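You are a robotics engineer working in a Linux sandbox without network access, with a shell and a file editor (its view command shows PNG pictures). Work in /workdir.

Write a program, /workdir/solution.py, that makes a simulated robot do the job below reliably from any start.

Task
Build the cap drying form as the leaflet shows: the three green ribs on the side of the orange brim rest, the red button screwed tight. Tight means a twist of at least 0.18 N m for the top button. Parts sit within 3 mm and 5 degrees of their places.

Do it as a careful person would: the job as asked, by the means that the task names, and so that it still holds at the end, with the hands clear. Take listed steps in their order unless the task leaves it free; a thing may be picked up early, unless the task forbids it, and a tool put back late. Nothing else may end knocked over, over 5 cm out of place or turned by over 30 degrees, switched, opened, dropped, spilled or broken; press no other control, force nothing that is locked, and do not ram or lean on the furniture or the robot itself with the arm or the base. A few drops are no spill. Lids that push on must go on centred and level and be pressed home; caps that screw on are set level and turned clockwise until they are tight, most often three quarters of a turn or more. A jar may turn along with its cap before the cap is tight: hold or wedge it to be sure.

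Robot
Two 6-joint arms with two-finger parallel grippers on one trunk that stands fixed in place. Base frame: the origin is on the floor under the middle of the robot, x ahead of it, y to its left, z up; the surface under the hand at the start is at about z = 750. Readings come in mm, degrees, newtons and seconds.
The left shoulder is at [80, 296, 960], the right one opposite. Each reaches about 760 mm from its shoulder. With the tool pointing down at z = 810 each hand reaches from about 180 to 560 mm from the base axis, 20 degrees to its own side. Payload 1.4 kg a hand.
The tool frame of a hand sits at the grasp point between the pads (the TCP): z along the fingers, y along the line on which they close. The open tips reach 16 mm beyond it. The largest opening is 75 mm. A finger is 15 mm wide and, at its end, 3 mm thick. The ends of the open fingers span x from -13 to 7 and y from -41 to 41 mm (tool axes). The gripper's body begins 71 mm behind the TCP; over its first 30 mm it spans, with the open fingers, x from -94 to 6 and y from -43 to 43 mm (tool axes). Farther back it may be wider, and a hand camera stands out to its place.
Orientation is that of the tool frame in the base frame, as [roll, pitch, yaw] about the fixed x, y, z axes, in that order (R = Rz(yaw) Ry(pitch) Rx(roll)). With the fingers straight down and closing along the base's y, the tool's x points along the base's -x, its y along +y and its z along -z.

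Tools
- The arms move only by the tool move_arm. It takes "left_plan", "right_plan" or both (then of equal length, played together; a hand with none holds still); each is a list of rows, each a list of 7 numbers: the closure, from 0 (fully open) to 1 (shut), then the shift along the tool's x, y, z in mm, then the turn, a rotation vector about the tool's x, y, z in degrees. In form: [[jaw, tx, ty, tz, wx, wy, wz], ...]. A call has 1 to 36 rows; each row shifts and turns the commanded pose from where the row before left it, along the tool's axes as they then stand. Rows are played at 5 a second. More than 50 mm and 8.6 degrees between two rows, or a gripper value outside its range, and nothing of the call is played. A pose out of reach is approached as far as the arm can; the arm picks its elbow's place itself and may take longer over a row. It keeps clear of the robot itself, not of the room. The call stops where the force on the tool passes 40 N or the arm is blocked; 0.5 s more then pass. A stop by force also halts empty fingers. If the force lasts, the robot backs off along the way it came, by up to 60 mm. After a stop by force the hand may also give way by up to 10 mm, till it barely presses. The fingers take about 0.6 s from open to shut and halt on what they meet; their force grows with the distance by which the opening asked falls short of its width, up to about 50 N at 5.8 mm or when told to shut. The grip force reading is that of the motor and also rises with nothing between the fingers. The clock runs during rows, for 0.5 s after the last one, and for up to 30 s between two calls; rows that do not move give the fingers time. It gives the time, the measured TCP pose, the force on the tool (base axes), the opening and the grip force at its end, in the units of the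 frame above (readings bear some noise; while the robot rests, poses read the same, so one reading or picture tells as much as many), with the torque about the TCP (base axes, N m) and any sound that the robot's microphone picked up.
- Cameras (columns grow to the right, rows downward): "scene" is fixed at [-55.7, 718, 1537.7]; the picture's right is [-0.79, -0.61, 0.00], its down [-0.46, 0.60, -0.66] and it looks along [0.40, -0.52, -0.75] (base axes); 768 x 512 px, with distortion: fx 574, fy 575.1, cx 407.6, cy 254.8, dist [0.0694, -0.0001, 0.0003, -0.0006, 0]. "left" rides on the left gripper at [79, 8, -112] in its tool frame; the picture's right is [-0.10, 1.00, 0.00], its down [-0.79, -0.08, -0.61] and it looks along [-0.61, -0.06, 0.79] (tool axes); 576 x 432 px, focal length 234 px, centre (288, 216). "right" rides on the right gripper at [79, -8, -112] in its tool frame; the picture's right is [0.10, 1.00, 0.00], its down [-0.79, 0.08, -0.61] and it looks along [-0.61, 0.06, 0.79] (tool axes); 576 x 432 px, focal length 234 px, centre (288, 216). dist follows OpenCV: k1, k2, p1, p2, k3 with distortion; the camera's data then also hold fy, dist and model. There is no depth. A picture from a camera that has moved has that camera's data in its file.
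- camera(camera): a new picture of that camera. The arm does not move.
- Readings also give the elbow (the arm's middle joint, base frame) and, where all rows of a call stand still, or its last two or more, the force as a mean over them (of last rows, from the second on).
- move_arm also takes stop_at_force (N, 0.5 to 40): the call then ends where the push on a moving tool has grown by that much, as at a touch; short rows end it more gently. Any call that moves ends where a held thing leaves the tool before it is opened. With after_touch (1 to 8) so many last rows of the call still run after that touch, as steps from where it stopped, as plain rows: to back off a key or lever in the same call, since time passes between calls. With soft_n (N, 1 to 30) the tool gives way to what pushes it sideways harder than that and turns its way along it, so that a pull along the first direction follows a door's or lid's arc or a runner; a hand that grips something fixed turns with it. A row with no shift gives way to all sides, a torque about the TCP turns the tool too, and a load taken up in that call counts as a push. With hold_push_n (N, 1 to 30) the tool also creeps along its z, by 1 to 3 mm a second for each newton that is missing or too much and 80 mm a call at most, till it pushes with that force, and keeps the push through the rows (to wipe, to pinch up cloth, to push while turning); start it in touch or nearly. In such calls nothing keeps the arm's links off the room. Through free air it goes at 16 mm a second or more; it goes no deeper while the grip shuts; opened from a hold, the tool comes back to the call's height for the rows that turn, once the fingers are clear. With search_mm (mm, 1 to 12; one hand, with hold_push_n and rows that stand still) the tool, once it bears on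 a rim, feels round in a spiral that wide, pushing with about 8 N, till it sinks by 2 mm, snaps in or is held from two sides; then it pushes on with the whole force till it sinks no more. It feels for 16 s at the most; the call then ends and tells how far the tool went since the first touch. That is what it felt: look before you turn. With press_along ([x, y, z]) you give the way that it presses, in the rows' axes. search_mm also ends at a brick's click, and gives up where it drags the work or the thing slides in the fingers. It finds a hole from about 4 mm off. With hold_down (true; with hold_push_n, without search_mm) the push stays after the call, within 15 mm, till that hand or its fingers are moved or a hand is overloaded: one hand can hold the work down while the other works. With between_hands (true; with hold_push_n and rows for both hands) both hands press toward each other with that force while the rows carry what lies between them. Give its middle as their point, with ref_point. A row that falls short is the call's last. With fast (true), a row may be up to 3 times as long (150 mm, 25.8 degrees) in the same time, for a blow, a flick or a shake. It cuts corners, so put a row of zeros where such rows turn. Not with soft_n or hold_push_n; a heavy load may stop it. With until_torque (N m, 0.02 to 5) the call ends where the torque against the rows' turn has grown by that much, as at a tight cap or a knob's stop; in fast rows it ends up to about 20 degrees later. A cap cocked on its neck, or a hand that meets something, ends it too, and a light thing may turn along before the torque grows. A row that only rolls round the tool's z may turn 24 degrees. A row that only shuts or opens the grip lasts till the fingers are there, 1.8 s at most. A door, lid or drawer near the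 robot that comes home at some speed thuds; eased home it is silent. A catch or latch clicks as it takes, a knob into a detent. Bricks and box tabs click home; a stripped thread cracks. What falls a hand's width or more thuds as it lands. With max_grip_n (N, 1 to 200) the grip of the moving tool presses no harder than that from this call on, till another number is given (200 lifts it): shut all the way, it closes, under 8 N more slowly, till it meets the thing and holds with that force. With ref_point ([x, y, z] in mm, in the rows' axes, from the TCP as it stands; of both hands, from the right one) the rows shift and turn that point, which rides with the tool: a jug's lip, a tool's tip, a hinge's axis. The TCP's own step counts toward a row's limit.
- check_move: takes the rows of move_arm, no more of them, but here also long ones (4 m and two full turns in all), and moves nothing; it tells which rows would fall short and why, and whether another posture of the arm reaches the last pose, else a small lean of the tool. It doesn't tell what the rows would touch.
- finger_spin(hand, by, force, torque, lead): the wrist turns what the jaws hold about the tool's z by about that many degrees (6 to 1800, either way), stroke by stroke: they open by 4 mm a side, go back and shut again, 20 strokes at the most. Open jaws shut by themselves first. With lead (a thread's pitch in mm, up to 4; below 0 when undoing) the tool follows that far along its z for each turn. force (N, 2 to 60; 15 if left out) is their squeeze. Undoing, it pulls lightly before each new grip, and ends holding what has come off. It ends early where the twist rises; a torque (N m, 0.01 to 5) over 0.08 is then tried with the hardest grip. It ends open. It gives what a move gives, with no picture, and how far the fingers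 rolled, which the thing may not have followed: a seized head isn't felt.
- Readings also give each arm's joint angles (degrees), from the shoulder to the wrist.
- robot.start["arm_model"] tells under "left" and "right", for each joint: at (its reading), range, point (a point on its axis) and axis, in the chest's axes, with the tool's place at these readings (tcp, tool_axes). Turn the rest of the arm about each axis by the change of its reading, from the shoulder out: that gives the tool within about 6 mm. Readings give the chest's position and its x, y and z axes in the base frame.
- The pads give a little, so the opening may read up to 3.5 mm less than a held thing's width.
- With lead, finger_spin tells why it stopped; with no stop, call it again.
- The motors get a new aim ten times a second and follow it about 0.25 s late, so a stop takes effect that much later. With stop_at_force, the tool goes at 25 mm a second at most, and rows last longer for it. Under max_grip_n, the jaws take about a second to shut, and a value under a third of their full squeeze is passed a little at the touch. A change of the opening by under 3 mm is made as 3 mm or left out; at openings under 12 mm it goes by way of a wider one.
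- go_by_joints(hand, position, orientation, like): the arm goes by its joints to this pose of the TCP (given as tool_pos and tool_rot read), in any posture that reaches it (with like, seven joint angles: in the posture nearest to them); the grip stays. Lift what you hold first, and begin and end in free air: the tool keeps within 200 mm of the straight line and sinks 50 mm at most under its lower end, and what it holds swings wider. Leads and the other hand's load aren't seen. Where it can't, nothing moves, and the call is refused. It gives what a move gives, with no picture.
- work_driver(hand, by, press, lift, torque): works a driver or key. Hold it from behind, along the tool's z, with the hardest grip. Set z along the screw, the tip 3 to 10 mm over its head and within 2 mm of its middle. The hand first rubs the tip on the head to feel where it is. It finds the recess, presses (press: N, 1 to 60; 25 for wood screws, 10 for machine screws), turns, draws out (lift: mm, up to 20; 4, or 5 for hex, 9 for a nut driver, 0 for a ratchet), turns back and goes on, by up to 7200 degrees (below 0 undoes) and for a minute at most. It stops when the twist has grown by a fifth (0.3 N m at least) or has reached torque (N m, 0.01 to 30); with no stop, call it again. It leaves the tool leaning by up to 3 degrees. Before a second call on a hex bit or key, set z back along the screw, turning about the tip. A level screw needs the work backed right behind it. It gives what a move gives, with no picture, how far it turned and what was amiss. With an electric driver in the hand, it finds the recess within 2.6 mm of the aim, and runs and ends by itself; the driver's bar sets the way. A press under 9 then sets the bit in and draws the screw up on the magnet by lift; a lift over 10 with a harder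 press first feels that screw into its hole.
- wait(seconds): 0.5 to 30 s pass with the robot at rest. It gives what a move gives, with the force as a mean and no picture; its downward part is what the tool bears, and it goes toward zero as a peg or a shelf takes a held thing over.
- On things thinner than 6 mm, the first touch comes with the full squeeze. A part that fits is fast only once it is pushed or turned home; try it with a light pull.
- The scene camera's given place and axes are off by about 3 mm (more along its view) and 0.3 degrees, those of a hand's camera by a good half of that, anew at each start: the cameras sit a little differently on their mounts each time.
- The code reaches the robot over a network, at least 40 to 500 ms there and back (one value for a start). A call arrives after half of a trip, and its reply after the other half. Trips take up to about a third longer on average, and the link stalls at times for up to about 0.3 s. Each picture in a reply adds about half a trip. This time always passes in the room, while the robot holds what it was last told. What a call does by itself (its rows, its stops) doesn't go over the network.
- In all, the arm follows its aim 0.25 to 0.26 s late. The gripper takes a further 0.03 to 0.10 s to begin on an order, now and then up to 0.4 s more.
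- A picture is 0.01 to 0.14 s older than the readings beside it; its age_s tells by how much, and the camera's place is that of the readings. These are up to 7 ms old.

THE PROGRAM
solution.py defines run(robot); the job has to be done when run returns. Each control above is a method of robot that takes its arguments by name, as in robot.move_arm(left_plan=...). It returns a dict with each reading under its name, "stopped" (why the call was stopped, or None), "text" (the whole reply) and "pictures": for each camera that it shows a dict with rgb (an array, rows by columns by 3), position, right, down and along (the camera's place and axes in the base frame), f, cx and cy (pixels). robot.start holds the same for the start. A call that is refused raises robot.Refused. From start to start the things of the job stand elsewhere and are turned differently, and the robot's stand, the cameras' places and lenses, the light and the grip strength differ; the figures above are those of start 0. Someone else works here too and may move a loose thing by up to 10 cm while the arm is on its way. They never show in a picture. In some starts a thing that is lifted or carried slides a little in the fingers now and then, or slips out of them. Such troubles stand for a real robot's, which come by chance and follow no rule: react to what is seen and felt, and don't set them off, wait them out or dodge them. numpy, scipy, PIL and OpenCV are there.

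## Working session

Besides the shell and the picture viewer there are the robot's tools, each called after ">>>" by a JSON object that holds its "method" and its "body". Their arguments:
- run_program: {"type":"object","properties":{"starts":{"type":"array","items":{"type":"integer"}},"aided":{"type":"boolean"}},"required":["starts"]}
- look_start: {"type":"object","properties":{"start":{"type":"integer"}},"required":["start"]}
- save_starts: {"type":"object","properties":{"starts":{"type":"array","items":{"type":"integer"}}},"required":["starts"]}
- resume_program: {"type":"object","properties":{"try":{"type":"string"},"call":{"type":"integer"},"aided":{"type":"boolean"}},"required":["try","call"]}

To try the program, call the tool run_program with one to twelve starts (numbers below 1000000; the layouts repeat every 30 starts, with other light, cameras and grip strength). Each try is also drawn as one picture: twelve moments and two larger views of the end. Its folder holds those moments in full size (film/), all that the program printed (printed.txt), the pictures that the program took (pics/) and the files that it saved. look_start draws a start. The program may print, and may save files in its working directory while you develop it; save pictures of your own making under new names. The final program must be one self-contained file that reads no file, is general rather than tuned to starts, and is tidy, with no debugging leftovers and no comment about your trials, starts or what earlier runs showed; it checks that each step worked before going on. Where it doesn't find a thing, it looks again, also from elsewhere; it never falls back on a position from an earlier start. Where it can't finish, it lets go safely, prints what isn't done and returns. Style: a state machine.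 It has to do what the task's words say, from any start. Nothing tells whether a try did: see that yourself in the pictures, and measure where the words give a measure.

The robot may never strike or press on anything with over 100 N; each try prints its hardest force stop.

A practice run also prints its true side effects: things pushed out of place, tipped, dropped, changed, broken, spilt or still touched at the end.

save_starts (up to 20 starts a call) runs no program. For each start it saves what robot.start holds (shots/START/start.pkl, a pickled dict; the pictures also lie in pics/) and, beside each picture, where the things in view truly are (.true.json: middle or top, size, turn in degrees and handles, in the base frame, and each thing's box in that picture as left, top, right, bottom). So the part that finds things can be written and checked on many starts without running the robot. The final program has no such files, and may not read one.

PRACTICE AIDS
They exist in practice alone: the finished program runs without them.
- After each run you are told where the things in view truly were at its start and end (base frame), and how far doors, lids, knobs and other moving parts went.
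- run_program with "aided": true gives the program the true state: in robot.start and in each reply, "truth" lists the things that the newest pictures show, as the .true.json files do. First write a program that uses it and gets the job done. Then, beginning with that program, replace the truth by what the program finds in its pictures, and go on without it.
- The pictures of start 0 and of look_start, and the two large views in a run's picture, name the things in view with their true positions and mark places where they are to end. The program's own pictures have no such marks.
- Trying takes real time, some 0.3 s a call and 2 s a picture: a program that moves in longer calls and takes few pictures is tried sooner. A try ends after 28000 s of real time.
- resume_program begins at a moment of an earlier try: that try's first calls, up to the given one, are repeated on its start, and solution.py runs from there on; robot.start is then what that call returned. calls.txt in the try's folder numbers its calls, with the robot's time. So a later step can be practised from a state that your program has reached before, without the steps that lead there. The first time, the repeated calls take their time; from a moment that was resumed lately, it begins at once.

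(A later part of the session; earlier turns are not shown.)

```bash
cd /workdir; cat src/65_plans.py src/67_views.py
```

```text
# ---------------------------------------------------------------- choosing hands and grasps

GRIP_WIDTH = {'foot': 12.0, 'sleeve': 27.8, 'brim': 29.4, 'collar': 32.0, 'plate': 29.2, 'green': 5.9, 'yellow': 5.9,
              'disc': 51.8, 'button': 27.6}
TIP_FLOOR = {'sleeve': 20.0, 'brim': 3.7, 'plate': PLATE_THICKNESS}
SLOTS = [tr(0, 0, PLATE_THICKNESS) @ rz(45 * k) for k in range(8)]
RIB_WAYS_IN = [tr(14, 0, 36), tr(8, 0, 22)]
MOVE_COST, CROWDING_COST, NO_WAY = 12.0, 15.0, 1000.0
GENTLE_FALLS = (70.0, 85.0)
TILTS, MORE_TILTS = [12, 20, 28, 36, 42, 48, 54, 62], [-32, -24, -16, -8, 0, 4, 8, 16, 24, 32]
# Places for setting a part down, in the rib board's frame: on the table on either side of it, on it, and on the plate board.
BOARD_PITCH = 470
PARKING_SPOTS = [spot for ranges in (((-132, -165, -200, -250, -300), (-60, -30, 0, 30, 60, 120), [0]),
                                     ((150, 190), (-130, -80), [0]), ((-60, 0, 60), (-60, 0, 60, 120), [8]),
                                     ((-410, -470, -530), (-100, -70), [8])) for spot in itertools.product(*ranges)]

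# grasp: the tool in the part's frame; seat: the part's place on its parent; way_in: where it is brought to first,
# from the seat; lift: how far over the seat it has to be let go; slot: a rib's slot.
Move = collections.namedtuple('Move', 'cost name hand grasp parent seat way_in lift slot', defaults=(0, None))
Grip = collections.namedtuple('Grip', 'cost hand grasp')


def cheapest(moves):
    return min((move for move in moves if move and move.cost < math.inf), key=lambda move: move.cost, default=None)


def wide_open(name):
    return min(GRIP_WIDTH[kind(name)] + (22 if is_rib(name) else 30), MAX_OPENING)


def rise(name):
    """How far over its grasp the open hand waits."""
    return 42 if is_rib(name) else 38


def grasps(name, thorough=False):
    """(cost, tool pose in the part's frame), leaving out those that a turn of the part's own symmetry gives."""
    if is_rib(name):
        return [(abs(tilt - 10) / 30 + z / 12 - 5, tool([x, 0, z], azimuth, tilt))
                for azimuth in (0, 180) for tilt in range(-20, 41, 10) for x, z in ((56, 60), (50, 74))]
    return [(up / 10, tool([-4 - min(tilt, 0) / 4, 0, TIP_FLOOR.get(name, 0) + 2.5 + up + unit(abs(tilt)) @ [16, 7, 0]], 0, tilt))
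            for tilt in TILTS + MORE_TILTS * thorough for up in ((0, 11) if name == 'sleeve' else (0,))]


def symmetries(name, step=20):
    return [rz(angle) for angle in range(0, 360, 360 if is_rib(name) else 90 if name in ('brim', 'plate') else step)]


def strain(room, T, need=3.5):
    """How awkward a tool pose is for the arm; infinite if it can't be taken with this much room to spare."""
    if joint_margin(ik(room.hand, T)) < -4:
        return math.inf
    q = room.world.reading_for(room.hand, T)
    margin = joint_margin(q)
    if margin < 5 or q[2] < 33 or abs(q[4] - 90) > 70:
        return math.inf
    gap = room.gap(q, 25)
    return math.inf if gap < need else 3 * need / gap + 10 / margin + 15 / (q[2] - 26) + ((q[4] - 90) / 60) ** 2


def total_strain(room, poses):
    total = 0.0
    for T, need in poses:
        total += strain(room, T, need)
        if total == math.inf:
            break
    return total


def pick_strain(room, name, T, need=8):
    return total_strain(room, [(tr(0, 0, 3) @ T, min(need, 3.5)), (tr(0, 0, rise(name)) @ T, need)])


def empty_room(world, hand, width, ignore=()):
    """The room round an empty hand while the other one is out of the way."""
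    return Room(world, hand, ignore=(OTHER[hand], *ignore), width=width, load=[])


def lowest_lift(room, T, top):
    """How near to the tool pose T the hand can come down along the post."""
    lift = top
    while lift > 0 and strain(room, tr(0, 0, max(lift - 7, 0) + 3) @ T) < math.inf:
        lift = max(lift - 7, 0)
    return lift


def grip_key(name, hand, grasp):
    return name, hand, round(lean(grasp @ FLIP))


def grips(world, name, failed, thorough=False):
    """The ways to take a part where it lies, dearer for each time they have failed; or the way it is held."""
    source, found, (step, need) = world.pose(name), [], (10, 2) if thorough else (20, 8)
    if world.parent[name] in SIDE:
        return [Grip(0.0, world.parent[name], inv(source) @ world.pose(world.parent[name]))]
    for hand in SIDE:
        room = empty_room(world, hand, wide_open(name))
        for cost, grasp in grasps(name, thorough):
            cost += 4 * failed[grip_key(name, hand, grasp)]
            found.append(cheapest(Grip(cost + pick_strain(room, name, source @ S @ grasp, need), hand, S @ grasp)
                                  for S in symmetries(name, step)))
    return [grip for grip in found if grip]


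@functools.lru_cache(maxsize=None)
def body_of(name):
    return np.vstack([cloud_of(solid, 10) for solid in shape_of(name).solids])


def plan_stacking(world, name, ways, fall):
    """The best of these ways to bring a part onto the post, to be let go no higher than fall over its seat; or None."""
    foot, height, moves = world.pose('foot'), SEAT_HEIGHT[name], []
    around = empty_room(world, 'left', 0, [name] + [part for part in world.parent if world.holder(part) == 'foot'])
    rooms = {hand: empty_room(world, hand, GRIP_WIDTH[name], [name]) for hand in SIDE}
    way_in, entry = STUD_TOP + 18 - height, max(SHOULDER - height, 0)
    for (cost, hand, grasp), S in itertools.product(ways, symmetries(name)):
        seat = tr(0, 0, height) @ S
        T = foot @ seat @ grasp
        more = total_strain(rooms[hand], [(tr(0, 0, way_in) @ T, 8), (tr(0, 0, entry + 3) @ T, 3.5)])
        if more < math.inf and around.points_gap(apply(foot @ seat, body_of(name))) > 10:
            moves.append(Move(cost + more, name, hand, grasp, 'foot', seat, tr(0, 0, way_in), entry))
    best = None
    for move in sorted(moves, key=lambda move: move.cost):
        if best is None or move.cost < best.cost:
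            lift = lowest_lift(rooms[move.hand], foot @ move.seat @ move.grasp, move.lift)
            if lift <= fall and (best is None or move.cost + lift / 12 < best.cost):
                best = move._replace(cost=move.cost + lift / 12, lift=lift)
    return best


def gentle_falls(world, name):
    """Limits on the part's slide down the post that some grasp could keep to."""
    ways = [Grip(0.0, hand, grasp) for hand in SIDE for _, grasp in grasps(name)[::-1]]
    return [fall for fall in GENTLE_FALLS if any(plan_stacking(world, name, [way], fall) for way in ways)]


def plan_parking(world, name, ways, fall=None):
    """The best of these ways to set a part down on a free spot; with fall, one from which it can be stacked."""
    board, places = world.pose('board'), []
    around = empty_room(world, 'left', 0, [name, 'left'])
    around.floor = 0
    around.keep_above(BOARD_Z)
    for spot, S in itertools.product(PARKING_SPOTS, turns(name, 45)):
        points = apply(tr(spot) @ S, body_of(name))
        x, y = points[:, 0], points[:, 1]
        if spot[2]:
            level = abs(wrap(x.mean(), BOARD_PITCH)) < 70 and abs(y.mean()) < 125
        else:
            level = np.abs(wrap(x, BOARD_PITCH)).min() > 112 and y.min() > -170
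        if level and around.points_gap(apply(board, points)) > 25:
            places.append(tr(spot) @ S)
    rooms = {hand: empty_room(world, hand, wide_open(name), [name]) for hand in SIDE}
    spins = symmetries(name)[::2] if not PERIOD.get(name, 360) else [np.eye(4)]
    for place in sorted(places, key=lambda place: np.linalg.norm((board @ place)[:2, 3] - [440, 150])):
        move = cheapest(Move(cost + pick_strain(rooms[hand], name, board @ place @ S @ grasp), name, hand, grasp, 'board',
                             place @ S, tr(0, 0, rise(name))) for cost, hand, grasp in ways for S in spins)
        if move:
            twin = world.twin()
            twin.put(name, board @ move.seat, np.zeros(6))
            if fall is None or plan_stacking(twin, name, grips(twin, name, collections.Counter()), fall):
                return move
    return None


class RibPlanner:
    """Which rib goes into which slot, and how. A slot that no grasp reaches directly is served by way of others."""

    def __init__(self, world, name, failed):
        self.world, self.name, self.failed, self.grasps = world, name, failed, grasps(name)
        self.open_rooms = {hand: empty_room(world, hand, wide_open(name)) for hand in SIDE}
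        if world.parent[name] in SIDE:
            self.grasps.append((0.0, grips(world, name, failed)[0].grasp))

    def picks(self, name, slot=None):
        """The cost of taking a rib where it is, or of taking one out of an empty slot later, for each hand and grasp."""
        world = self.world
        if world.parent.get(name) in SIDE:
            return np.array([[math.inf] * (len(self.grasps) - 1) + [0 if hand == world.parent[name] else math.inf] for hand in SIDE])
        T = world.pose(name) if name else world.pose('plate') @ SLOTS[slot]
        return np.array([[cost + pick_strain(self.open_rooms[hand], self.name, T @ grasp) + 4 * self.failed[grip_key(name, hand, grasp)]
                          for cost, grasp in self.grasps] for hand in SIDE])

    def places(self, slot, ignore, filled=()):
        """The cost of setting a rib into a slot, with these others filled too, for each hand, grasp and way in."""
        plate = self.world.pose('plate')
        costs = []
        for hand in SIDE:
            room = empty_room(self.world, hand, 16, [ignore])
            room.add([(plate @ SLOTS[k], SHAPES['green'].solids[0]) for k in filled if k != slot])
            for _, grasp in self.grasps:
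                seated = strain(room, plate @ SLOTS[slot] @ grasp)
                costs.append([seated + (seated < math.inf and strain(room, plate @ SLOTS[slot] @ way @ grasp, 6) + 2 * k)
                              for k, way in enumerate(RIB_WAYS_IN)])
        return np.reshape(costs, (len(SIDE), len(self.grasps), -1))

    def move(self, name, picks, slot, places):
        costs = picks[..., None] + places
        hand, grasp, way = np.unravel_index(costs.argmin(), costs.shape)
        return Move(costs.min(), name, list(SIDE)[hand], self.grasps[grasp][1], 'plate', SLOTS[slot], RIB_WAYS_IN[way],
                    slot=slot)

    def next_move(self, ribs, targets, slots):
        """The next move of the best way to fill the target slots with these ribs, the hardest first; or None.
        Ways may lead through the slots given, each with the like rib that is in it and may move on, or with None."""
        nodes = [(name, None) for name in ribs] + [(name, slot) for slot, name in slots.items()]
        places = {slot: np.minimum(self.places(slot, name, targets), self.places(slot, name) + CROWDING_COST)
                  for slot, name in slots.items()}
        moves = [[self.move(node[0], picks, slot, places[slot]) for slot in slots]
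                 for node, picks in zip(nodes, itertools.starmap(self.picks, nodes))]
        graph = np.c_[np.full((len(nodes), len(ribs)), math.inf), [[move.cost + MOVE_COST for move in row] for row in moves]]
        lengths, before = dijkstra(graph, indices=range(len(ribs)), return_predecessors=True)
        ends = [nodes.index((None, slot)) for slot in targets]
        costs = np.minimum(lengths[:, ends], NO_WAY)
        for i, j in sorted(zip(*linear_sum_assignment(costs)), key=lambda pair: -costs[pair]):
            if costs[i, j] < NO_WAY:
                node = ends[j]
                while not nodes[before[i, node]][0]:
                    node = before[i, node]
                return moves[before[i, node]][node - len(ribs)]
        return None


FOOT_PULL, FOOT_DRAG = 11.0, 4.0  # newtons: upward, so that the foot slides without tipping, and along the way


def work_spot(world):
    """Where the foot should stand: between the boards, and so near that the hands reach all round the form."""
    spot = apply(world.pose('board'), [-235, -125, 0])
    spot[0] = max(spot[0], 300, arm_base('left')[0] + math.sqrt(max(320 ** 2 - (spot[1] - arm_base('left')[1]) ** 2, 0)))
    return np.r_[spot[:2], TABLE_Z]


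def plan_drag(world, hands=SIDE, square=False):
    """The best way to draw the foot to the work spot by its post; or None.
    With square, the jaws go onto the post's faces as they are believed to be turned."""
    foot, spot, options = world.pose('foot'), work_spot(world), []
    stack = [part for part in world.parent if world.holder(part) == 'foot']
    around = empty_room(world, 'left', 0, stack + ['left'])
    riders = [apply(inv(foot) @ world.pose(part), body_of(part)) for part in stack if part != 'foot']
    goals = [goal for goal in (tr(spot) @ rz(bearing('left', spot) + turn_) for turn_ in range(0, 360, 90))
             if all(around.points_gap(apply(blend(foot, goal, share), points)) > 10 for points in riders for share in (0.5, 1))]
    for hand in hands:
        room, moved = empty_room(world, hand, 45, ['foot']), empty_room(world, hand, 45, stack)
        ahead = bearing(hand, foot[:3, 3]) - yaw(foot)
        azimuths = range(0, 360, 90) if square else [ahead + turn_ for turn_ in (-20, 0, 20)]
        for azimuth, tilt in itertools.product(azimuths, (35, 45, 55)):
            grasp = rz(azimuth) @ tool([1, 0, STUD_TOP - 48 / unit(tilt)[0]], 0, tilt)
            cost = total_strain(room, [(foot @ grasp, 10), (foot @ grasp @ tr(0, 0, -60), 15)]) + (hand == 'right')
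            for goal in goals if cost < math.inf else []:
                more = total_strain(moved, [(tr(0, 0, 40) @ T @ grasp, 15) for T in (foot, goal)] + [(goal @ grasp, 15)])
                options.append(Move(cost + more + abs(wrap(yaw(goal) - yaw(foot))) / 20, 'foot', hand, grasp, None, goal, None))
    return cheapest(options)

# ---------------------------------------------------------------- choosing viewpoints

CAMERA_DIP = 52.4


def viewing(world, hand, point, azimuth, depression, distance, off_axis):
    """The tool pose from which the hand's camera sees a point, so far off its axis away from the fingers."""
    T = tool([0, 0, 0], azimuth, CAMERA_DIP - depression + off_axis)
    eye = np.asarray(point) - apply(rz(azimuth) @ ry(depression), [distance, 0, 0])
    return tr(eye - apply(T, world.mount[hand][:3, 3])) @ T


def viewpoints(room, point, distances, depressions, turns_, off_axes):
    """Joint readings in free room from which the hand's camera faces the point."""
    world, hand = room.world, room.hand
    for distance, depression, turn_, off_axis in itertools.product(distances, depressions, turns_, off_axes):
        T = viewing(world, hand, point, bearing(hand, point) + turn_, depression, distance, off_axis)
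        if T[0, 3] > 200 and (T @ world.mount[hand])[0, 3] > 170 and joint_margin(ik(hand, T)) > 0:
            q = world.reading_for(hand, T)
            if joint_margin(q) > 4 and q[2] > 32 and room.gap(q, TRAVEL_GAP) >= TRAVEL_GAP:
                yield q


def best_viewpoints(world, lens, point, names, doubt):
    """Viewpoints for the camera that took the picture lens, in the order of how little doubt they would leave."""
    rated = []
    for q in viewpoints(Room(world, lens.name), point, (190, 250, 330), (0, 15, 35, 55), range(-60, 61, 20), (18, 30)):
        twin = world.twin()
        twin.turn_joints(lens.name, q)
        twin.foresee(lens, names)
        rated.append((doubt(twin) * (1 + np.abs(q - world.joints[lens.name]).max() / 600), q))
    return [q for _, q in sorted(rated, key=lambda entry: entry[0])]
```

```bash
cd /workdir; cat src/22_parts.py src/50_room.py src/25_robot_body.py
```

```text
# ---------------------------------------------------------------- the kit

# Lowest tone, highest tone and softness of each paint, relative to the table's colour; and how far (pixels)
# its outline seems to lie outside the true one.
PAINT_TABLE = {
    'wood': ([-0.8, 0.07, -0.52], [0.25, 0.25, -0.22], [0.25, 0.05, 0.06], -0.18),
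    'slate': ([-1.3, -0.17, -0.09], [-0.42, -0.04, 0.06], [0.1, 0.04, 0.05], -0.18),
    'metal': ([-9, -9, -9], [9, 9, 9], [1, 1, 1], -0.18),
    'black': ([-3, -0.12, -0.2], [-0.9, 0.1, 0.05], [0.15, 0.08, 0.1], -0.18),
    'orange': ([-1.3, 0.4, -1.5], [0.2, 0.85, -0.5], [0.3, 0.07, 0.1], -0.18),
    'blue': ([-1.5, -0.7, 0.2], [0.1, -0.15, 0.7], [0.3, 0.08, 0.06], -0.18),
    'white': ([0.18, -0.07, -0.17], [1.5, 0.04, -0.03], [0.07, 0.04, 0.04], 0.0),
    'green': ([-1.7, -0.8, -0.8], [0.0, -0.22, -0.25], [0.3, 0.06, 0.08], -0.18),
    'yellow': ([-1.5, 0.0, -1.9], [0.2, 0.24, -0.72], [0.3, 0.06, 0.1], 0.0),
    'red': ([-1.5, 0.7, -0.35], [0.1, 1.5, 0.1], [0.3, 0.12, 0.08], -0.18)}
PAINTS = list(PAINT_TABLE)
PAINT_RANGE = np.array([entry[:3] for entry in PAINT_TABLE.values()])
PAINT_BIAS = np.array([entry[3] for entry in PAINT_TABLE.values()])

TABLE_Z, BOARD_Z = 750.0, 758.0
SHOULDER, STUD_TOP = 209.2, 227.2
PLATE_THICKNESS, TAB_LENGTH, TAB_MIDDLE = 12.0, 11.5, 66.0
UPRIGHT = rx(90)

# Height of each stacked part's underside over the table.
SEAT_HEIGHT = {'sleeve': 16.0, 'brim': 66.0, 'collar': 88.0, 'plate': 104.0, 'disc': SHOULDER,
               'button': SHOULDER + 10}
RIBS = ['green 1', 'green 2', 'green 3', 'yellow 1', 'yellow 2', 'yellow 3', 'yellow 4', 'yellow 5']
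HOLDERS = [tr((-50 if k < 4 else 50) - 52.5, 45 * (k % 4) - 142.5, 21) for k in range(8)]


def eased(side, corner):
    a, b = side / 2, side / 2 - corner
    return np.array([[a, -b], [a, b], [b, a], [-b, a], [-a, b], [-a, -b], [-b, -a], [b, -a]])


def foot_shape():
    shape = Shape().lathe([(75, 1.8), (75, 12.7), (72, 16)], 'slate', n=96, creases=False, step=5)
    shape.prism(eased(12, 0.2), 16, SHOULDER, 'metal', use=[1], creases=False)
    shape.lathe([(3.8, SHOULDER), (3.8, STUD_TOP - 2), (2.8, STUD_TOP)], 'metal', n=24, use=[2], creases=False)
    shape.solid(rod(73, 0, 15.5, 24)).solid(box(-5.7, 5.7, -5.7, 5.7, 16, SHOULDER))
    return shape.solid(rod(3.5, SHOULDER, STUD_TOP - 0.5, 8))


def ring_shape(radius, height, bore, paint):
    shape = Shape().lathe([(radius, 0), (radius, height)], paint, creases=False).solid(rod(radius, 0, height))
    return shape.lathe([(bore, 0), (bore, height)], paint, n=20, hole=True, sides=False, creases=False)


def button_shape():
    return Shape().lathe([(13.8, 0), (13.8, 14.3), (9.1, 17.5)], 'red', creases=False).solid(rod(13.3, 0, 15.5))


def hub_shape():
    shape = Shape().prism(square(12.3), 0, 36, 'white', hole=True, sides=False, use=[1])
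    shape.prism(eased(29.2, 0.8), PLATE_THICKNESS, 36, 'white', use=[1], creases=False)
    return shape.solid(box(-14.3, 14.3, -14.3, 14.3, PLATE_THICKNESS, 36))


def post_shape():
    return Shape().prism(square(12), 16, SHOULDER, 'metal', use=[1]).solid(box(-5.7, 5.7, -5.7, 5.7, 16, SHOULDER))


def plate_shape():
    shape = Shape().lathe([(89, 0), (89, PLATE_THICKNESS)], 'white', n=120, step=5, creases=False)
    for k in range(8):
        shape.prism(rectangle(50.2, 81.8, -3.12, 3.12), 0, PLATE_THICKNESS, 'white', place=rz(45 * k), hole=True,
                    sides=False, use=[1])
    return shape.solid(rod(89, 0, PLATE_THICKNESS, 32)).include(hub_shape(), np.eye(4))


def brim_shape():
    blade = np.array([[14, -13.7], [125.1, -55.9], [138.4, -55.9], [138.4, 55.9], [125.1, 55.9], [14, 13.7]])
    across = np.linspace(1, -1, 13)
    lip, on_edge = np.vstack([[[-55.9, 0], [55.9, 0]], np.c_[55.9 * across, 32.3 - 16.4 * across ** 2]]), rz(90) @ UPRIGHT
    shape = Shape().prism(eased(29.4, 0.8), 0, 21.6, 'orange', creases=False)
    shape.prism(square(12.3), 0, 21.6, 'orange', hole=True, sides=False, use=[1])
    shape.prism(blade, 0, 3.7, 'orange', creases=False, step=4)
    shape.prism(lip, 132.7, 138.4, 'orange', place=on_edge, creases=False, step=4)
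    shape.solid(box(-14.7, 14.7, -14.7, 14.7, 0, 21.6)).solid(slab(blade, 0, 3.7))
    return shape.solid(apply(on_edge, slab(lip, 132.7, 138.4)))


def rib_shape(paint, fullness):
    rays = circle(1, 60)[:16].clip(0)
    arc = rays / (rays ** fullness).sum(1)[:, None] ** (1 / fullness) * [69.6, 92.5] + [17.4, 0]
    profile = np.vstack([arc, [[17.4, 65.9], [39.9, 0]]])
    tab = rectangle(TAB_MIDDLE - 15, TAB_MIDDLE + 15, -TAB_LENGTH, 0)
    shape = Shape().prism(profile, -2.95, 2.95, paint, place=UPRIGHT, creases=False)
    shape.prism(tab, -2.8, 2.8, paint, place=UPRIGHT, creases=False)
    return shape.solid(apply(UPRIGHT, slab(profile, -2.95, 2.95))).solid(apply(UPRIGHT, slab(tab + [0, 0.5], -2.7, 2.7)))


def board_shape():
    outline = rectangle(-99.7, 99.7, -162.3, 162.3)
    shape = Shape().prism(outline, 0, 8, 'wood', creases=False, step=8).solid(slab(outline, 0, 8))
    for holder in HOLDERS:
        shape.solid(apply(holder, box(TAB_MIDDLE - 29, TAB_MIDDLE + 27, -8, 8, -13, 0)))
    return shape


SHAPES = {'foot': foot_shape(), 'sleeve': ring_shape(13.9, 49.5, 9.6, 'black'), 'brim': brim_shape(),
          'collar': ring_shape(16, 15.5, 9.4, 'blue'), 'plate': plate_shape(), 'green': rib_shape('green', 2.98),
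          'yellow': rib_shape('yellow', 2.19), 'disc': ring_shape(25.9, 9.6, 4.7, 'white'), 'button': button_shape(),
          'board': board_shape()}
SQUARE_PARTS = {'foot': post_shape(), 'plate': hub_shape()}


def kind(name):
    return name.split()[0]


def is_rib(name):
    return kind(name) in ('green', 'yellow')


def shape_of(name):
    return SHAPES[kind(name)]


# ---------------------------------------------------------------- free room and paths

# Room that belongs to the leaflet, the cap box and the cleaning things, in the rib board's frame.
KEEP_OUT = [Solid(np.vstack([box(-620, 0, 190, 500, 0, 1), box(-620, 0, 270, 500, 329, 330)])),
            Solid(box(-1000, -650, -40, 500, 0, 110)), Solid(box(125, 700, 40, 500, 0, 40)),
            Solid(box(290, 700, 40, 500, 0, 80)), Solid(box(100, 700, 330, 600, 0, 300))]
UNKNOWN = Solid(box(230, 900, -600, 900, TABLE_Z, TABLE_Z + STUD_TOP))
TRAVEL_GAP = 28


@functools.lru_cache(maxsize=None)
def cloud_of(solid, step):
    return solid.cloud(step)


class Room:
    """What one arm, with what it carries, has to keep clear of."""

    def __init__(self, world, hand, ignore=(), width=None, load=None):
        self.world, self.hand = world, hand
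        bodies = [(T, solid) for name, T, solid, _ in world.occluders()
                  if name not in ignore and world.holder(name) != hand]
        if 'board' in world.parent:
            bodies += [(world.pose('board'), solid) for solid in KEEP_OUT]
        if 'board' not in world.parent or 'foot' not in world.parent:
            bodies.append((np.eye(4), UNKNOWN))
        self.floor = TABLE_Z
        self.planes, self.low, self.high = [], np.zeros((0, 3)), np.zeros((0, 3))
        self.add(bodies)
        self.links = [(k, cloud_of(solid, 30 if k == 1 else 9)) for k, solid in LINKS]
        if load is None:
            load = [(name, inv(world.pose(hand)) @ world.pose(name)) for name in world.parent
                    if world.parent[name] == hand and name not in ignore]
        self.equip(world.width[hand] if width is None else width, load)

    def add(self, bodies):
        for T, solid in bodies:
            corners = apply(T, solid.corners)
            self.planes.append(solid.planes @ inv(T))
            self.low, self.high = np.vstack([self.low, corners.min(0)]), np.vstack([self.high, corners.max(0)])

    def keep_above(self, height):
        """Leaves out all that lies lower than this."""
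        keep = self.high[:, 2] > height + 4
        self.planes, self.low, self.high = list(itertools.compress(self.planes, keep)), self.low[keep], self.high[keep]

    def equip(self, width, load=()):
        """Sets the opening of the jaws, and the things in them as (name, pose in the tool's frame)."""
        parts = hand_solids(self.hand, width) + [(T, solid) for name, T in load for solid in shape_of(name).solids]
        self.cloud = np.vstack([apply(T, cloud_of(solid, 10)) for T, solid in parts])

    def points_gap(self, points, enough=60):
        gap = min(enough, points[:, 2].min() - self.floor)
        apart = np.maximum(self.low - points.max(0), points.min(0) - self.high).max(1)
        for k in np.argsort(apart):
            if apart[k] >= gap:
                break
            reach = max(gap, 0)
            near = points[((points > self.low[k] - reach) & (points < self.high[k] + reach)).all(1)]
            if len(near):
                gap = min(gap, (near @ self.planes[k][:, :3].T + self.planes[k][:, 3]).max(1).min())
        return gap

    def tool_gap(self, T, enough=60):
        points = apply(T, self.cloud)
        off = points - arm_base(self.hand)
        own_base = np.maximum(np.hypot(off[:, 0], off[:, 1]) - BASE_RADIUS, off[:, 2] - BASE_HEIGHT).min()
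        return self.points_gap(points, min(enough, own_base))

    def gap(self, q, enough=60):
        """The least distance from everything at these joint readings."""
        if joint_margin(q) < 0:
            return -99.0
        frames = self.world.true_chain(self.hand, q)
        gap = self.tool_gap(self.world.true_tool(self.hand, q), enough)
        for k, cloud in self.links:
            gap = self.points_gap(apply(frames[k], cloud), gap)
        return gap

    def between(self, a, b):
        """Joint readings on the way from a to b, close enough together for checking."""
        n = int(np.abs((b - a) * [1, 1, 1, 0.6, 0.5, 0.4]).max() / 1.5) + 1
        return [a + (b - a) * k / n for k in range(1, n + 1)]

    def path(self, start, goal):
        """Joint readings, closely spaced, that lead from start to goal well clear of everything; or None."""
        ends = [(fk(self.hand, q), self.gap(q)) for q in (start, goal)]

        def clear(q):
            T = fk(self.hand, q)
            need = min([wanted] + [min(gap - 2, wanted / 2) + slope * np.linalg.norm(T[:3, 3] - E[:3, 3])
                                   for E, gap in ends])
            return self.gap(q, need) >= need

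        random = np.random.default_rng(0)
        for wanted, slope, count in ((TRAVEL_GAP, 0.2, 0), (20, 0.12, 60), (13, 0.05, 160)):
            nodes = [start, goal] + [q for q in self.waypoints(ends, count, random) if clear(q)]
            cost = np.linalg.norm((np.array(nodes)[:, None] - nodes) * [1, 1, 1, 0.6, 0.5, 0.4], axis=2) + 3
            checked = set()
            for _ in range(150):
                before = dijkstra(cost, indices=1, return_predecessors=True)[1]
                if before[0] < 0:
                    break
                route = [0]
                while route[-1] != 1:
                    route.append(before[route[-1]])
                legs = list(zip(route, route[1:]))
                for i, j in (leg for leg in legs if leg not in checked):
                    steps = self.between(nodes[i], nodes[j])
                    if not all(clear(q) for q in steps[::4] + steps):
                        cost[i, j] = cost[j, i] = 0
                        break
                    checked.add((i, j))
                else:
                    return [q for i, j in legs for q in self.between(nodes[i], nodes[j])]
        return None

    def waypoints(self, ends, count, random):
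        poses = []
        for T, _ in ends:
            for rise in (35, 80, 140, 200):
                poses += [tr(0, 0, rise) @ T @ ry(-tilt) for tilt in (0, 15, 30)]
            poses += [tr(0, 0, 0.5 * back) @ T @ tr(0, 0, -back) for back in (30, 70)]
            poses += [tr(50 * unit(angle) + [0, 0, 15]) @ T for angle in range(0, 360, 90)]
        for turn_ in range(-20, 71, 15):
            azimuth = -SIDE[self.hand] * turn_
            poses += [tool(arm_base(self.hand) + reach * unit(azimuth) + [0, 0, rise], azimuth, 35)
                      for reach in (300, 420) for rise in (60, 150)]
        for _ in range(count):
            poses.append(ends[random.integers(2)][0] @ from_vec(random.normal(0, [70, 70, 70, 20, 20, 30])))
        return [q for q in (ik(self.hand, T) for T in poses) if joint_margin(q) > 2]


def finger_solids(side):
    tip = [[7, 0, 16], [-5, 0, 16], [7, 3, 16], [-5, 3, 16], [-44, 0, -35], [-44, 0, -68], [8, 0, -68],
           [-44, 15, -35], [-44, 22, -68], [8, 24, -68], [8, 24, -58]]
    heel = [[x, y, z] for x, z in ((-44, -35), (-44, -68), (-96, -56), (-96, -68)) for y in (0, 15 if z > -40 else 21)]
    return [Solid(np.array(corners) * [1., side, 1]) for corners in (tip, heel)]


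FINGERS = {side: finger_solids(side) for side in (1, -1)}
PALM = [Solid(box(-96, 8, -46, 46, -90, -61)), Solid(rod(31, -200, -90, 12) + [-44, 0, 0]),
        Solid(box(-96, -70, -18, 18, -120, -90))]
CAMERA = [Solid(apply(tr(88, 0, -124) @ ry(-37.6), box(-15, 15, -15, 15, -15, 15))),
          Solid(box(-16, 85, -6, 6, -132, -118))]
LINKS = [(1, Solid(box(-32, 32, -36, 36, -30, 290))),
         (2, Solid(np.vstack([box(-40, 50, -40, 40, -30, 90), box(200, 280, -32, 32, 25, 95)]))),
         (3, Solid(box(-35, 85, -32, 32, -105, 25)))]
SHELF = Solid(box(-80, 163, -425, 425, 812, 862))
BASE_RADIUS, BASE_HEIGHT = 68.0, 110.0


def hand_solids(hand, width):
    """(place in the tool's frame, solid) of the fingers, the palm and the camera."""
    return ([(tr(0, side * width / 2, 0), solid) for side in FINGERS for solid in FINGERS[side]]
            + [(np.eye(4), solid) for solid in PALM] + [(tr(0, 8 * SIDE[hand], 0), solid) for solid in CAMERA])
```

```bash
cd /workdir; cat src/55_eyes.py src/60_arms.py
```

```text
# ---------------------------------------------------------------- looking and finding

FAIR_FIT, GOOD_FIT, SURE_FIT = 0.42, 0.5, 0.68
DULL_PAINTS = ('slate', 'black', 'white')
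WORK_AREA = np.array([[150, -450], [820, 760]])
TABLE_POINTS = at_height(grid(420, 20) * [0.45, 1] + [440, 130], TABLE_Z)
SQUARE_TURNS = np.arange(0, 90, 3)
PERIOD = {'foot': 90, 'sleeve': 0, 'collar': 0, 'disc': 0, 'button': 0, 'plate': 90}


def turns(name, step):
    """Turns about a thing's z that give all the ways in which it can look different."""
    return [rz(angle) for angle in np.arange(0, PERIOD.get(kind(name), 360) or 1, step)]


def resting_poses(name, anyhow):
    """Poses in which a thing may lie at the origin, and the doubt that goes with them: as it is laid out, or anyhow."""
    level = name in ('board', 'foot')
    poses = [tr(0, 0, TABLE_Z if level else BOARD_Z) @ T for T in turns(name, 15 if name == 'foot' else 8)]
    if level or not anyhow:
        return poses, np.add(sideways(name, 30, 6), [0, 0, 1, 0.25, 0.25, 0])
    poses = [tr(0, 0, -4) @ T for T in poses]
    if is_rib(name):
        poses = [T @ tr(0, 0, 3) @ rx(side) for T in poses for side in (90, -90)]
    elif not PERIOD.get(name, 360):
        poses += [tr(0, 0, BOARD_Z) @ rz(angle) @ rx(25) for angle in range(0, 360, 45)]
    return poses, np.add(sideways(name, 30, 6), [0, 0, 5, 4, 4, 0])


def sideways(name, shift, turn_):
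    """Doubt about a thing that may have slid and turned on what it rests on."""
    return [shift, shift, 0, 0, 0, turn_ if PERIOD.get(kind(name), 360) else 0]


def good(fit):
    return fit is not None and fit.score >= (GOOD_FIT if fit.surprise > 2.5 else FAIR_FIT)


def merit(fit):
    return fit.score - 0.005 * fit.surprise ** 2 if fit else 0.0


class Eyes:
    def __init__(self, robot, world):
        self.robot, self.world = robot, world
        self.table_samples, self.votes = collections.defaultdict(list), {}

    def picture(self, camera, data=None):
        picture = Picture(camera, data or self.robot.camera(camera=camera)['pictures'][camera])
        samples = self.table_samples[camera]
        if sum(map(len, samples)) < 3000:
            samples.append(self.table_in(picture))
        colours = np.vstack(samples)
        picture.balance(np.median(colours if len(colours) else picture.raw.reshape(-1, 3), 0))
        return picture

    def table_in(self, picture):
        """Colours of the bare table: the bluer, middling bright part of what is seen at its level."""
        C = self.world.camera(picture)[0]
        X = apply(inv(C), TABLE_POINTS)
        pixels = picture.project(X)
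        shown = (X[:, 2] > 50) & picture.inside(pixels, 30)
        shown[shown] = visible(picture, C, TABLE_POINTS[shown], self.world.occluders())
        if shown.sum() < 40:
            return np.zeros((0, 3))
        colours = picture.sample(picture.raw, pixels[shown][:, None])[:, 0]
        tones = tone(colours / 90)
        middle = np.median(tones[:, 0])
        blueness = np.where(np.abs(tones[:, 0] - middle) < 0.5, tones[:, 2] - tones[:, 1], -9)
        return colours[blueness > np.percentile(blueness, 85) - 0.12]

    def update(self, picture, names):
        """Fits the named things to the picture. Returns the fits; None for what is hidden."""
        return [self.track(picture, name) for name in names]

    def track(self, picture, name):
        """Fits a thing to the picture, also if the camera is off or the thing has slid on the table or in the jaws."""
        world, holder = self.world, self.world.holder(name)
        fit, cause = world.fit(picture, name), None
        slid = (name, [4, 0, 4, 0, 8, 0], world.pose(holder)) if holder in SIDE else (holder, sideways(holder, 9, 4))
        for doubt in [(picture.name + ' drift', 2 * DRIFT_SPREAD)] * (holder != picture.name) + [slid]:
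            if fit and (fit.score < 0.55 or fit.surprise > 3.5):
                twin = world.twin()
                twin.loosen(*doubt)
                other = twin.fit(picture, name)
                if merit(other) >= max(SURE_FIT, merit(fit) + 0.03):
                    fit, cause = other, doubt
        if cause:
            world.loosen(*cause)
        if good(fit):
            world.accept(fit)
        elif fit and fit.count < max(0.5 * len(self.own_edges(picture, name, world.shape[name], world.pose(name)).index), 18):
            return None
        return fit

    def own_edges(self, picture, name, shape, T, others=()):
        """The edges of a shape at the pose T that neither it nor the others hide."""
        own = [(name, T, solid, -0.4) for solid in shape.solids]
        return self.world.edges(shape, T, picture, self.world.camera(picture)[0], own + list(others))

    def reconsider(self, picture, name, changes, spread):
        """Tries other poses of a thing, and keeps the best if it is clearly seen."""
        merits = []
        for change in changes:
            twin = self.world.twin()
            twin.rebase(name, twin.parent[name], change)
            twin.loosen(name, spread)
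            merits.append(merit(twin.fit(picture, name)))
        best = int(np.argmax(merits))
        if merits[best] >= (SURE_FIT if best else GOOD_FIT):
            self.world.rebase(name, self.world.parent[name], changes[best])
            self.world.loosen(name, spread)

    def tell_turn(self, picture, name):
        """Gathers evidence on how the square part of the foot or the plate is turned. Returns whether that has
        changed the belief."""
        world, support = self.world, []
        T, others = world.pose(name), [body for body in world.occluders() if body[0] != name]
        for angle in SQUARE_TURNS:
            edges = self.own_edges(picture, name, SQUARE_PARTS[name], T @ rz(angle - yaw(T)), others)
            offset, quality = picture.measure(edges, np.zeros(2), 1.0) if len(edges.index) > 4 else np.zeros((2, 0))
            support.append((np.minimum(quality / 0.25, 1) * np.exp(-2 * offset ** 2) - 0.35).sum())
        self.votes[name] = self.votes.get(name, 0) + np.array(support)
        changes = np.array([0, 45] if name == 'plate' else range(-42, 46, 3))
        change = changes[np.interp(yaw(T) + changes, SQUARE_TURNS, self.votes[name], period=90).argmax()]
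        if abs(change) > 6:
            world.rebase(name, world.parent[name], rz(change))
            world.loosen(name, sideways(name, 0.5, 1 if name == 'plate' else 4))
        return abs(change) > 6

    def seeds(self, picture, C, shape, height):
        """Places on the table where the picture shows about the right amount of the shape's paints."""
        corners = np.vstack([solid.corners for solid in shape.solids])
        size = math.sqrt(np.ptp(corners[:, 0]) * np.ptp(corners[:, 1]))
        paints = [paint for paint in np.unique(shape.paint) if PAINTS[paint] != 'metal']
        found = []
        for pixel, area in picture.blobs(paints, 3 if size < 80 else 15):
            point = self.on_level(picture, C, pixel, height)
            share = area / (size * picture.focal[0] / np.linalg.norm(point - C[:3, 3])) ** 2
            if 0.06 < share < 4 and self.in_work_area(point):
                found.append((abs(math.log(share / 0.8)), point))
        return [point for _, point in sorted(found, key=lambda seed: seed[0])[:4]]

    @staticmethod
    def on_level(picture, C, pixel, height):
        ray = C[:3, :3] @ picture.ray(pixel)
        return C[:3, 3] + ray * (height - C[2, 3]) / min(ray[2], -0.01)

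    def in_work_area(self, point):
        if not ((point[:2] > WORK_AREA[0]) & (point[:2] < WORK_AREA[1])).all():
            return False
        return 'board' not in self.world.parent or all(
            solid.distance(apply(inv(self.world.pose('board')), [point]))[0] > -10 for solid in KEEP_OUT)

    def search(self, picture, name, rests, spread, shape=None):
        """Looks for a thing anywhere in the picture, lying in one of these poses but for a shift along the table.
        Returns the fit if it is found."""
        world, shape = self.world, shape or shape_of(name)
        world.forget(name)
        C, others = world.camera(picture)[0], world.occluders()
        middle = shape.points[shape.paint != PAINTS.index('metal')].mean(0)
        height, shifts = apply(rests[0], middle)[2], grid(24, 3.0)

        def guesses(seeds, poses):
            found = []
            for seed, rest in itertools.product(seeds, poses):
                edges = self.own_edges(picture, name, shape, tr(*(seed - apply(rest, middle))[:2], 0) @ rest)
                if len(edges.index) >= MIN_EDGE_POINTS:
                    scores = picture.rate_shifts(edges, 0, shifts, 2.5)
                    pixel = picture.project(apply(inv(C), seed)) + shifts[scores.argmax()]
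                    point = self.on_level(picture, C, pixel, height)
                    if picture.inside(pixel, 25) and self.in_work_area(point) and all(
                            solid.distance(apply(inv(F), [point]))[0] > 0 for _, F, solid, _ in others):
                        found.append((scores.max(), point, tr(*(point - apply(rest, middle))[:2], 0) @ rest))
            return sorted(found, key=lambda guess: -guess[0])

        seeds = self.seeds(picture, C, shape, height)
        if PAINTS[shape.paint[0]] in DULL_PAINTS:
            points = np.array([self.on_level(picture, C, pixel, height) for pixel in grid(400, 44) + picture.centre
                               if picture.inside(pixel, 20)])
            points = [point for point in points[visible(picture, C, points, others)] if self.in_work_area(point)]
            seeds += [point for _, point, _ in guesses(points, rests[::len(rests) // 3 + 1])[:4]]
        fits, tried = [], []
        for _, _, T in guesses(seeds, rests):
            if len(tried) < 6 and all(np.abs(to_vec(inv(T) @ other)).max() > 7 for other in tried):
                tried.append(T)
                world.put(name, T, spread, shape=shape)
                fit = world.fit(picture, name, near=True)
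                if fit and fit.count > 0.55 * len(self.own_edges(picture, name, shape, T).index):
                    fits.append((fit, T))
        world.forget(name)
        fit, T = max(fits, key=lambda entry: merit(entry[0]), default=(None, None))
        if fit is None or fit.score < SURE_FIT:
            return None
        world.put(name, T, spread, shape=shape)
        world.accept(fit)
        self.votes.pop(name, None)
        return fit


# ---------------------------------------------------------------- moving the arms

STIFFNESS = np.array([80., 80, 80, 10, 10, 10])  # of the joints, N m a radian
PLAY = np.array([0.33, 0.6, 0.45, 0.55, 0.48, 0.36])  # how far friction holds a joint off its aim, degrees
TREMOR, DYING_TREMOR = 1.5, [1.5, 1.5, 1.5, 1.3, 1.1, 0.9, 0.7, 0.5, 0]
SIGNS = np.array(list(itertools.product((1, -1), repeat=6)))
MAX_OPENING = 75.0
PARKED = {hand: ik(hand, tool([250, 430 * side, 1050], 30 * side, 30)) for hand, side in SIDE.items()}


class Trouble(Exception):
    """A step didn't work."""


class Arm:
    """One arm. Keeps track of its aim, and of how far weight holds each joint off that aim."""

    def __init__(self, robot, world, hand):
        self.robot, self.world, self.hand, self.reply = robot, world, hand, robot.start
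        self.opening, self.bias = MAX_OPENING, np.zeros(6)
        self.resync()

    @property
    def joints(self):
        return self.world.joints[self.hand]

    @property
    def pose(self):
        return self.world.pose(self.hand)

    @property
    def twist(self):
        """The torque with which the hand is read to turn something clockwise about the vertical."""
        return self.reply[self.hand + '_torque'][2]

    def resync(self):
        self.aim, self.commanded = self.joints, fk(self.hand, self.joints)

    def take_in(self, reply):
        self.reply = reply
        self.world.follow(reply, self.hand)

    def anchor(self):
        """Makes the present pose the arm's aim. For free air only."""
        T = fk(self.hand, self.joints)
        try:
            reply = self.robot.go_by_joints(hand=self.hand, position=T[:3, 3].tolist(), orientation=Rotation.from_matrix(
                T[:3, :3]).as_euler('xyz', degrees=True).tolist())
        except self.robot.Refused:
            return
        self.resync()
        self.take_in(reply)

    def send(self, aims, **options):
        """Plays joint aims as rows. Returns why they were cut short, or None."""
        steps = [self.aim]
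        for aim in aims:
            last = steps[-1]
            step = to_vec(inv(fk(self.hand, last)) @ fk(self.hand, aim))
            n = int(max(np.linalg.norm(step[:3]) / 46, np.linalg.norm(step[3:]) / 8)) + 1
            steps += [last + (aim - last) * k / n for k in range(1, n + 1)]
        for first in range(1, len(steps), 36):
            rows, commanded = [], self.commanded
            for aim in steps[first:first + 36]:
                step = to_vec(inv(commanded) @ fk(self.hand, aim))
                step = np.r_[step[:3].round(1), step[3:].round(2)]  # as finely as the robot takes them
                rows.append([1 - self.opening / MAX_OPENING] + step.tolist())
                commanded = commanded @ from_vec(step)
            try:
                reply = self.robot.move_arm(**{self.hand + '_plan': rows}, **options)
            except self.robot.Refused as refusal:
                raise Trouble(f'a move was refused: {refusal}')
            self.aim, self.commanded = aim, commanded
            self.take_in(reply)
            if reply['stopped'] or 'out of reach' in reply['text']:
                self.resync()
                return reply['stopped'] or 'out of reach'
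        return None

    def follow(self, aims):
        stop = self.send(aims)
        if stop:
            raise Trouble(f'the {self.hand} arm was stopped: {stop}')

    def guide(self, path, trust=0.7, shaking=True):
        """Follows these readings. A tremor, on the way or only at its end, keeps the joints from sticking.
        By the share trust, what they miss in the end is put down to weight."""
        shifts = jacobian(self.hand, chain(self.hand, path[-1]))[:3] @ (SIGNS * PLAY).T
        tremor = PLAY * SIGNS[np.linalg.norm(shifts, axis=0).argmin()]
        sizes = [TREMOR * shaking] * len(path) + DYING_TREMOR
        self.follow([q + self.bias + size * (-1) ** k * tremor
                     for k, (size, q) in enumerate(itertools.zip_longest(sizes, path, fillvalue=path[-1]))])
        self.bias = np.clip(self.bias + trust * (self.aim - self.joints - self.bias), -4, 4)

    def relax(self):
        """Stops pressing on what the hand touches."""
        self.guide([self.joints], trust=0)

    def lead(self, q, force):
        """How far the joints' aims have to be ahead of the readings q for the tool to exert this force."""
        return np.degrees(np.degrees(jacobian(self.hand, chain(self.hand, q))[:3].T) @ force / 1000 / STIFFNESS)

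    def readings(self, poses):
        """The joint readings for these true poses of the tool."""
        path = [self.world.reading_for(self.hand, T) for T in poses]
        if min(map(joint_margin, path)) < 1:
            raise Trouble(f'a pose is beyond the reach of the {self.hand} arm')
        return path

    def line(self, goal, step, start=None):
        """Readings along the straight way to this true pose of the tool, from where it is aimed."""
        start = self.world.true_tool(self.hand, self.aim - self.bias) if start is None else start
        move = to_vec(inv(start) @ goal)
        n = int(max(np.linalg.norm(move[:3]), 3 * np.linalg.norm(move[3:])) / step) + 1
        return self.readings([blend(start, goal, k / n) for k in range(1, n + 1)])

    def slide(self, goal, step=5.0, trust=0.7):
        self.guide(self.line(goal, step), trust)

    def travel(self, goal):
        """Goes to these joint readings through free room, the more slowly the nearer it is to anything."""
        room = Room(self.world, self.hand)
        legs = [room.path(self.joints, goal)]
        if not all(legs):
            legs = [room.path(self.joints, PARKED[self.hand]), room.path(PARKED[self.hand], goal)]
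        if not all(legs):
            raise Trouble(f'no free way for the {self.hand} arm')
        path, rows, last = sum(legs, []), [], fk(self.hand, self.joints)
        for q, ahead in zip(path, path[1:]):
            step, pace = to_vec(inv(last) @ fk(self.hand, ahead)), np.clip(room.gap(q) / 60, 0.25, 1)
            if max(np.linalg.norm(step[:3]) / 38, np.linalg.norm(step[3:]) / 7) > pace:
                last = fk(self.hand, q)
                rows.append(q)
        self.guide(rows + [goal], 0.9, shaking=False)

    def travel_to(self, T):
        self.travel(self.readings([T])[0])

    def park(self):
        if np.abs(self.joints - PARKED[self.hand]).max() > 4:
            self.travel(PARKED[self.hand])

    def jaws(self, opening, **options):
        """Opens or shuts the jaws where the arm stands. Returns the opening then read."""
        self.opening = float(np.clip(opening, 0, MAX_OPENING))
        self.send([self.aim] * 2, **options)
        return self.world.width[self.hand]
```

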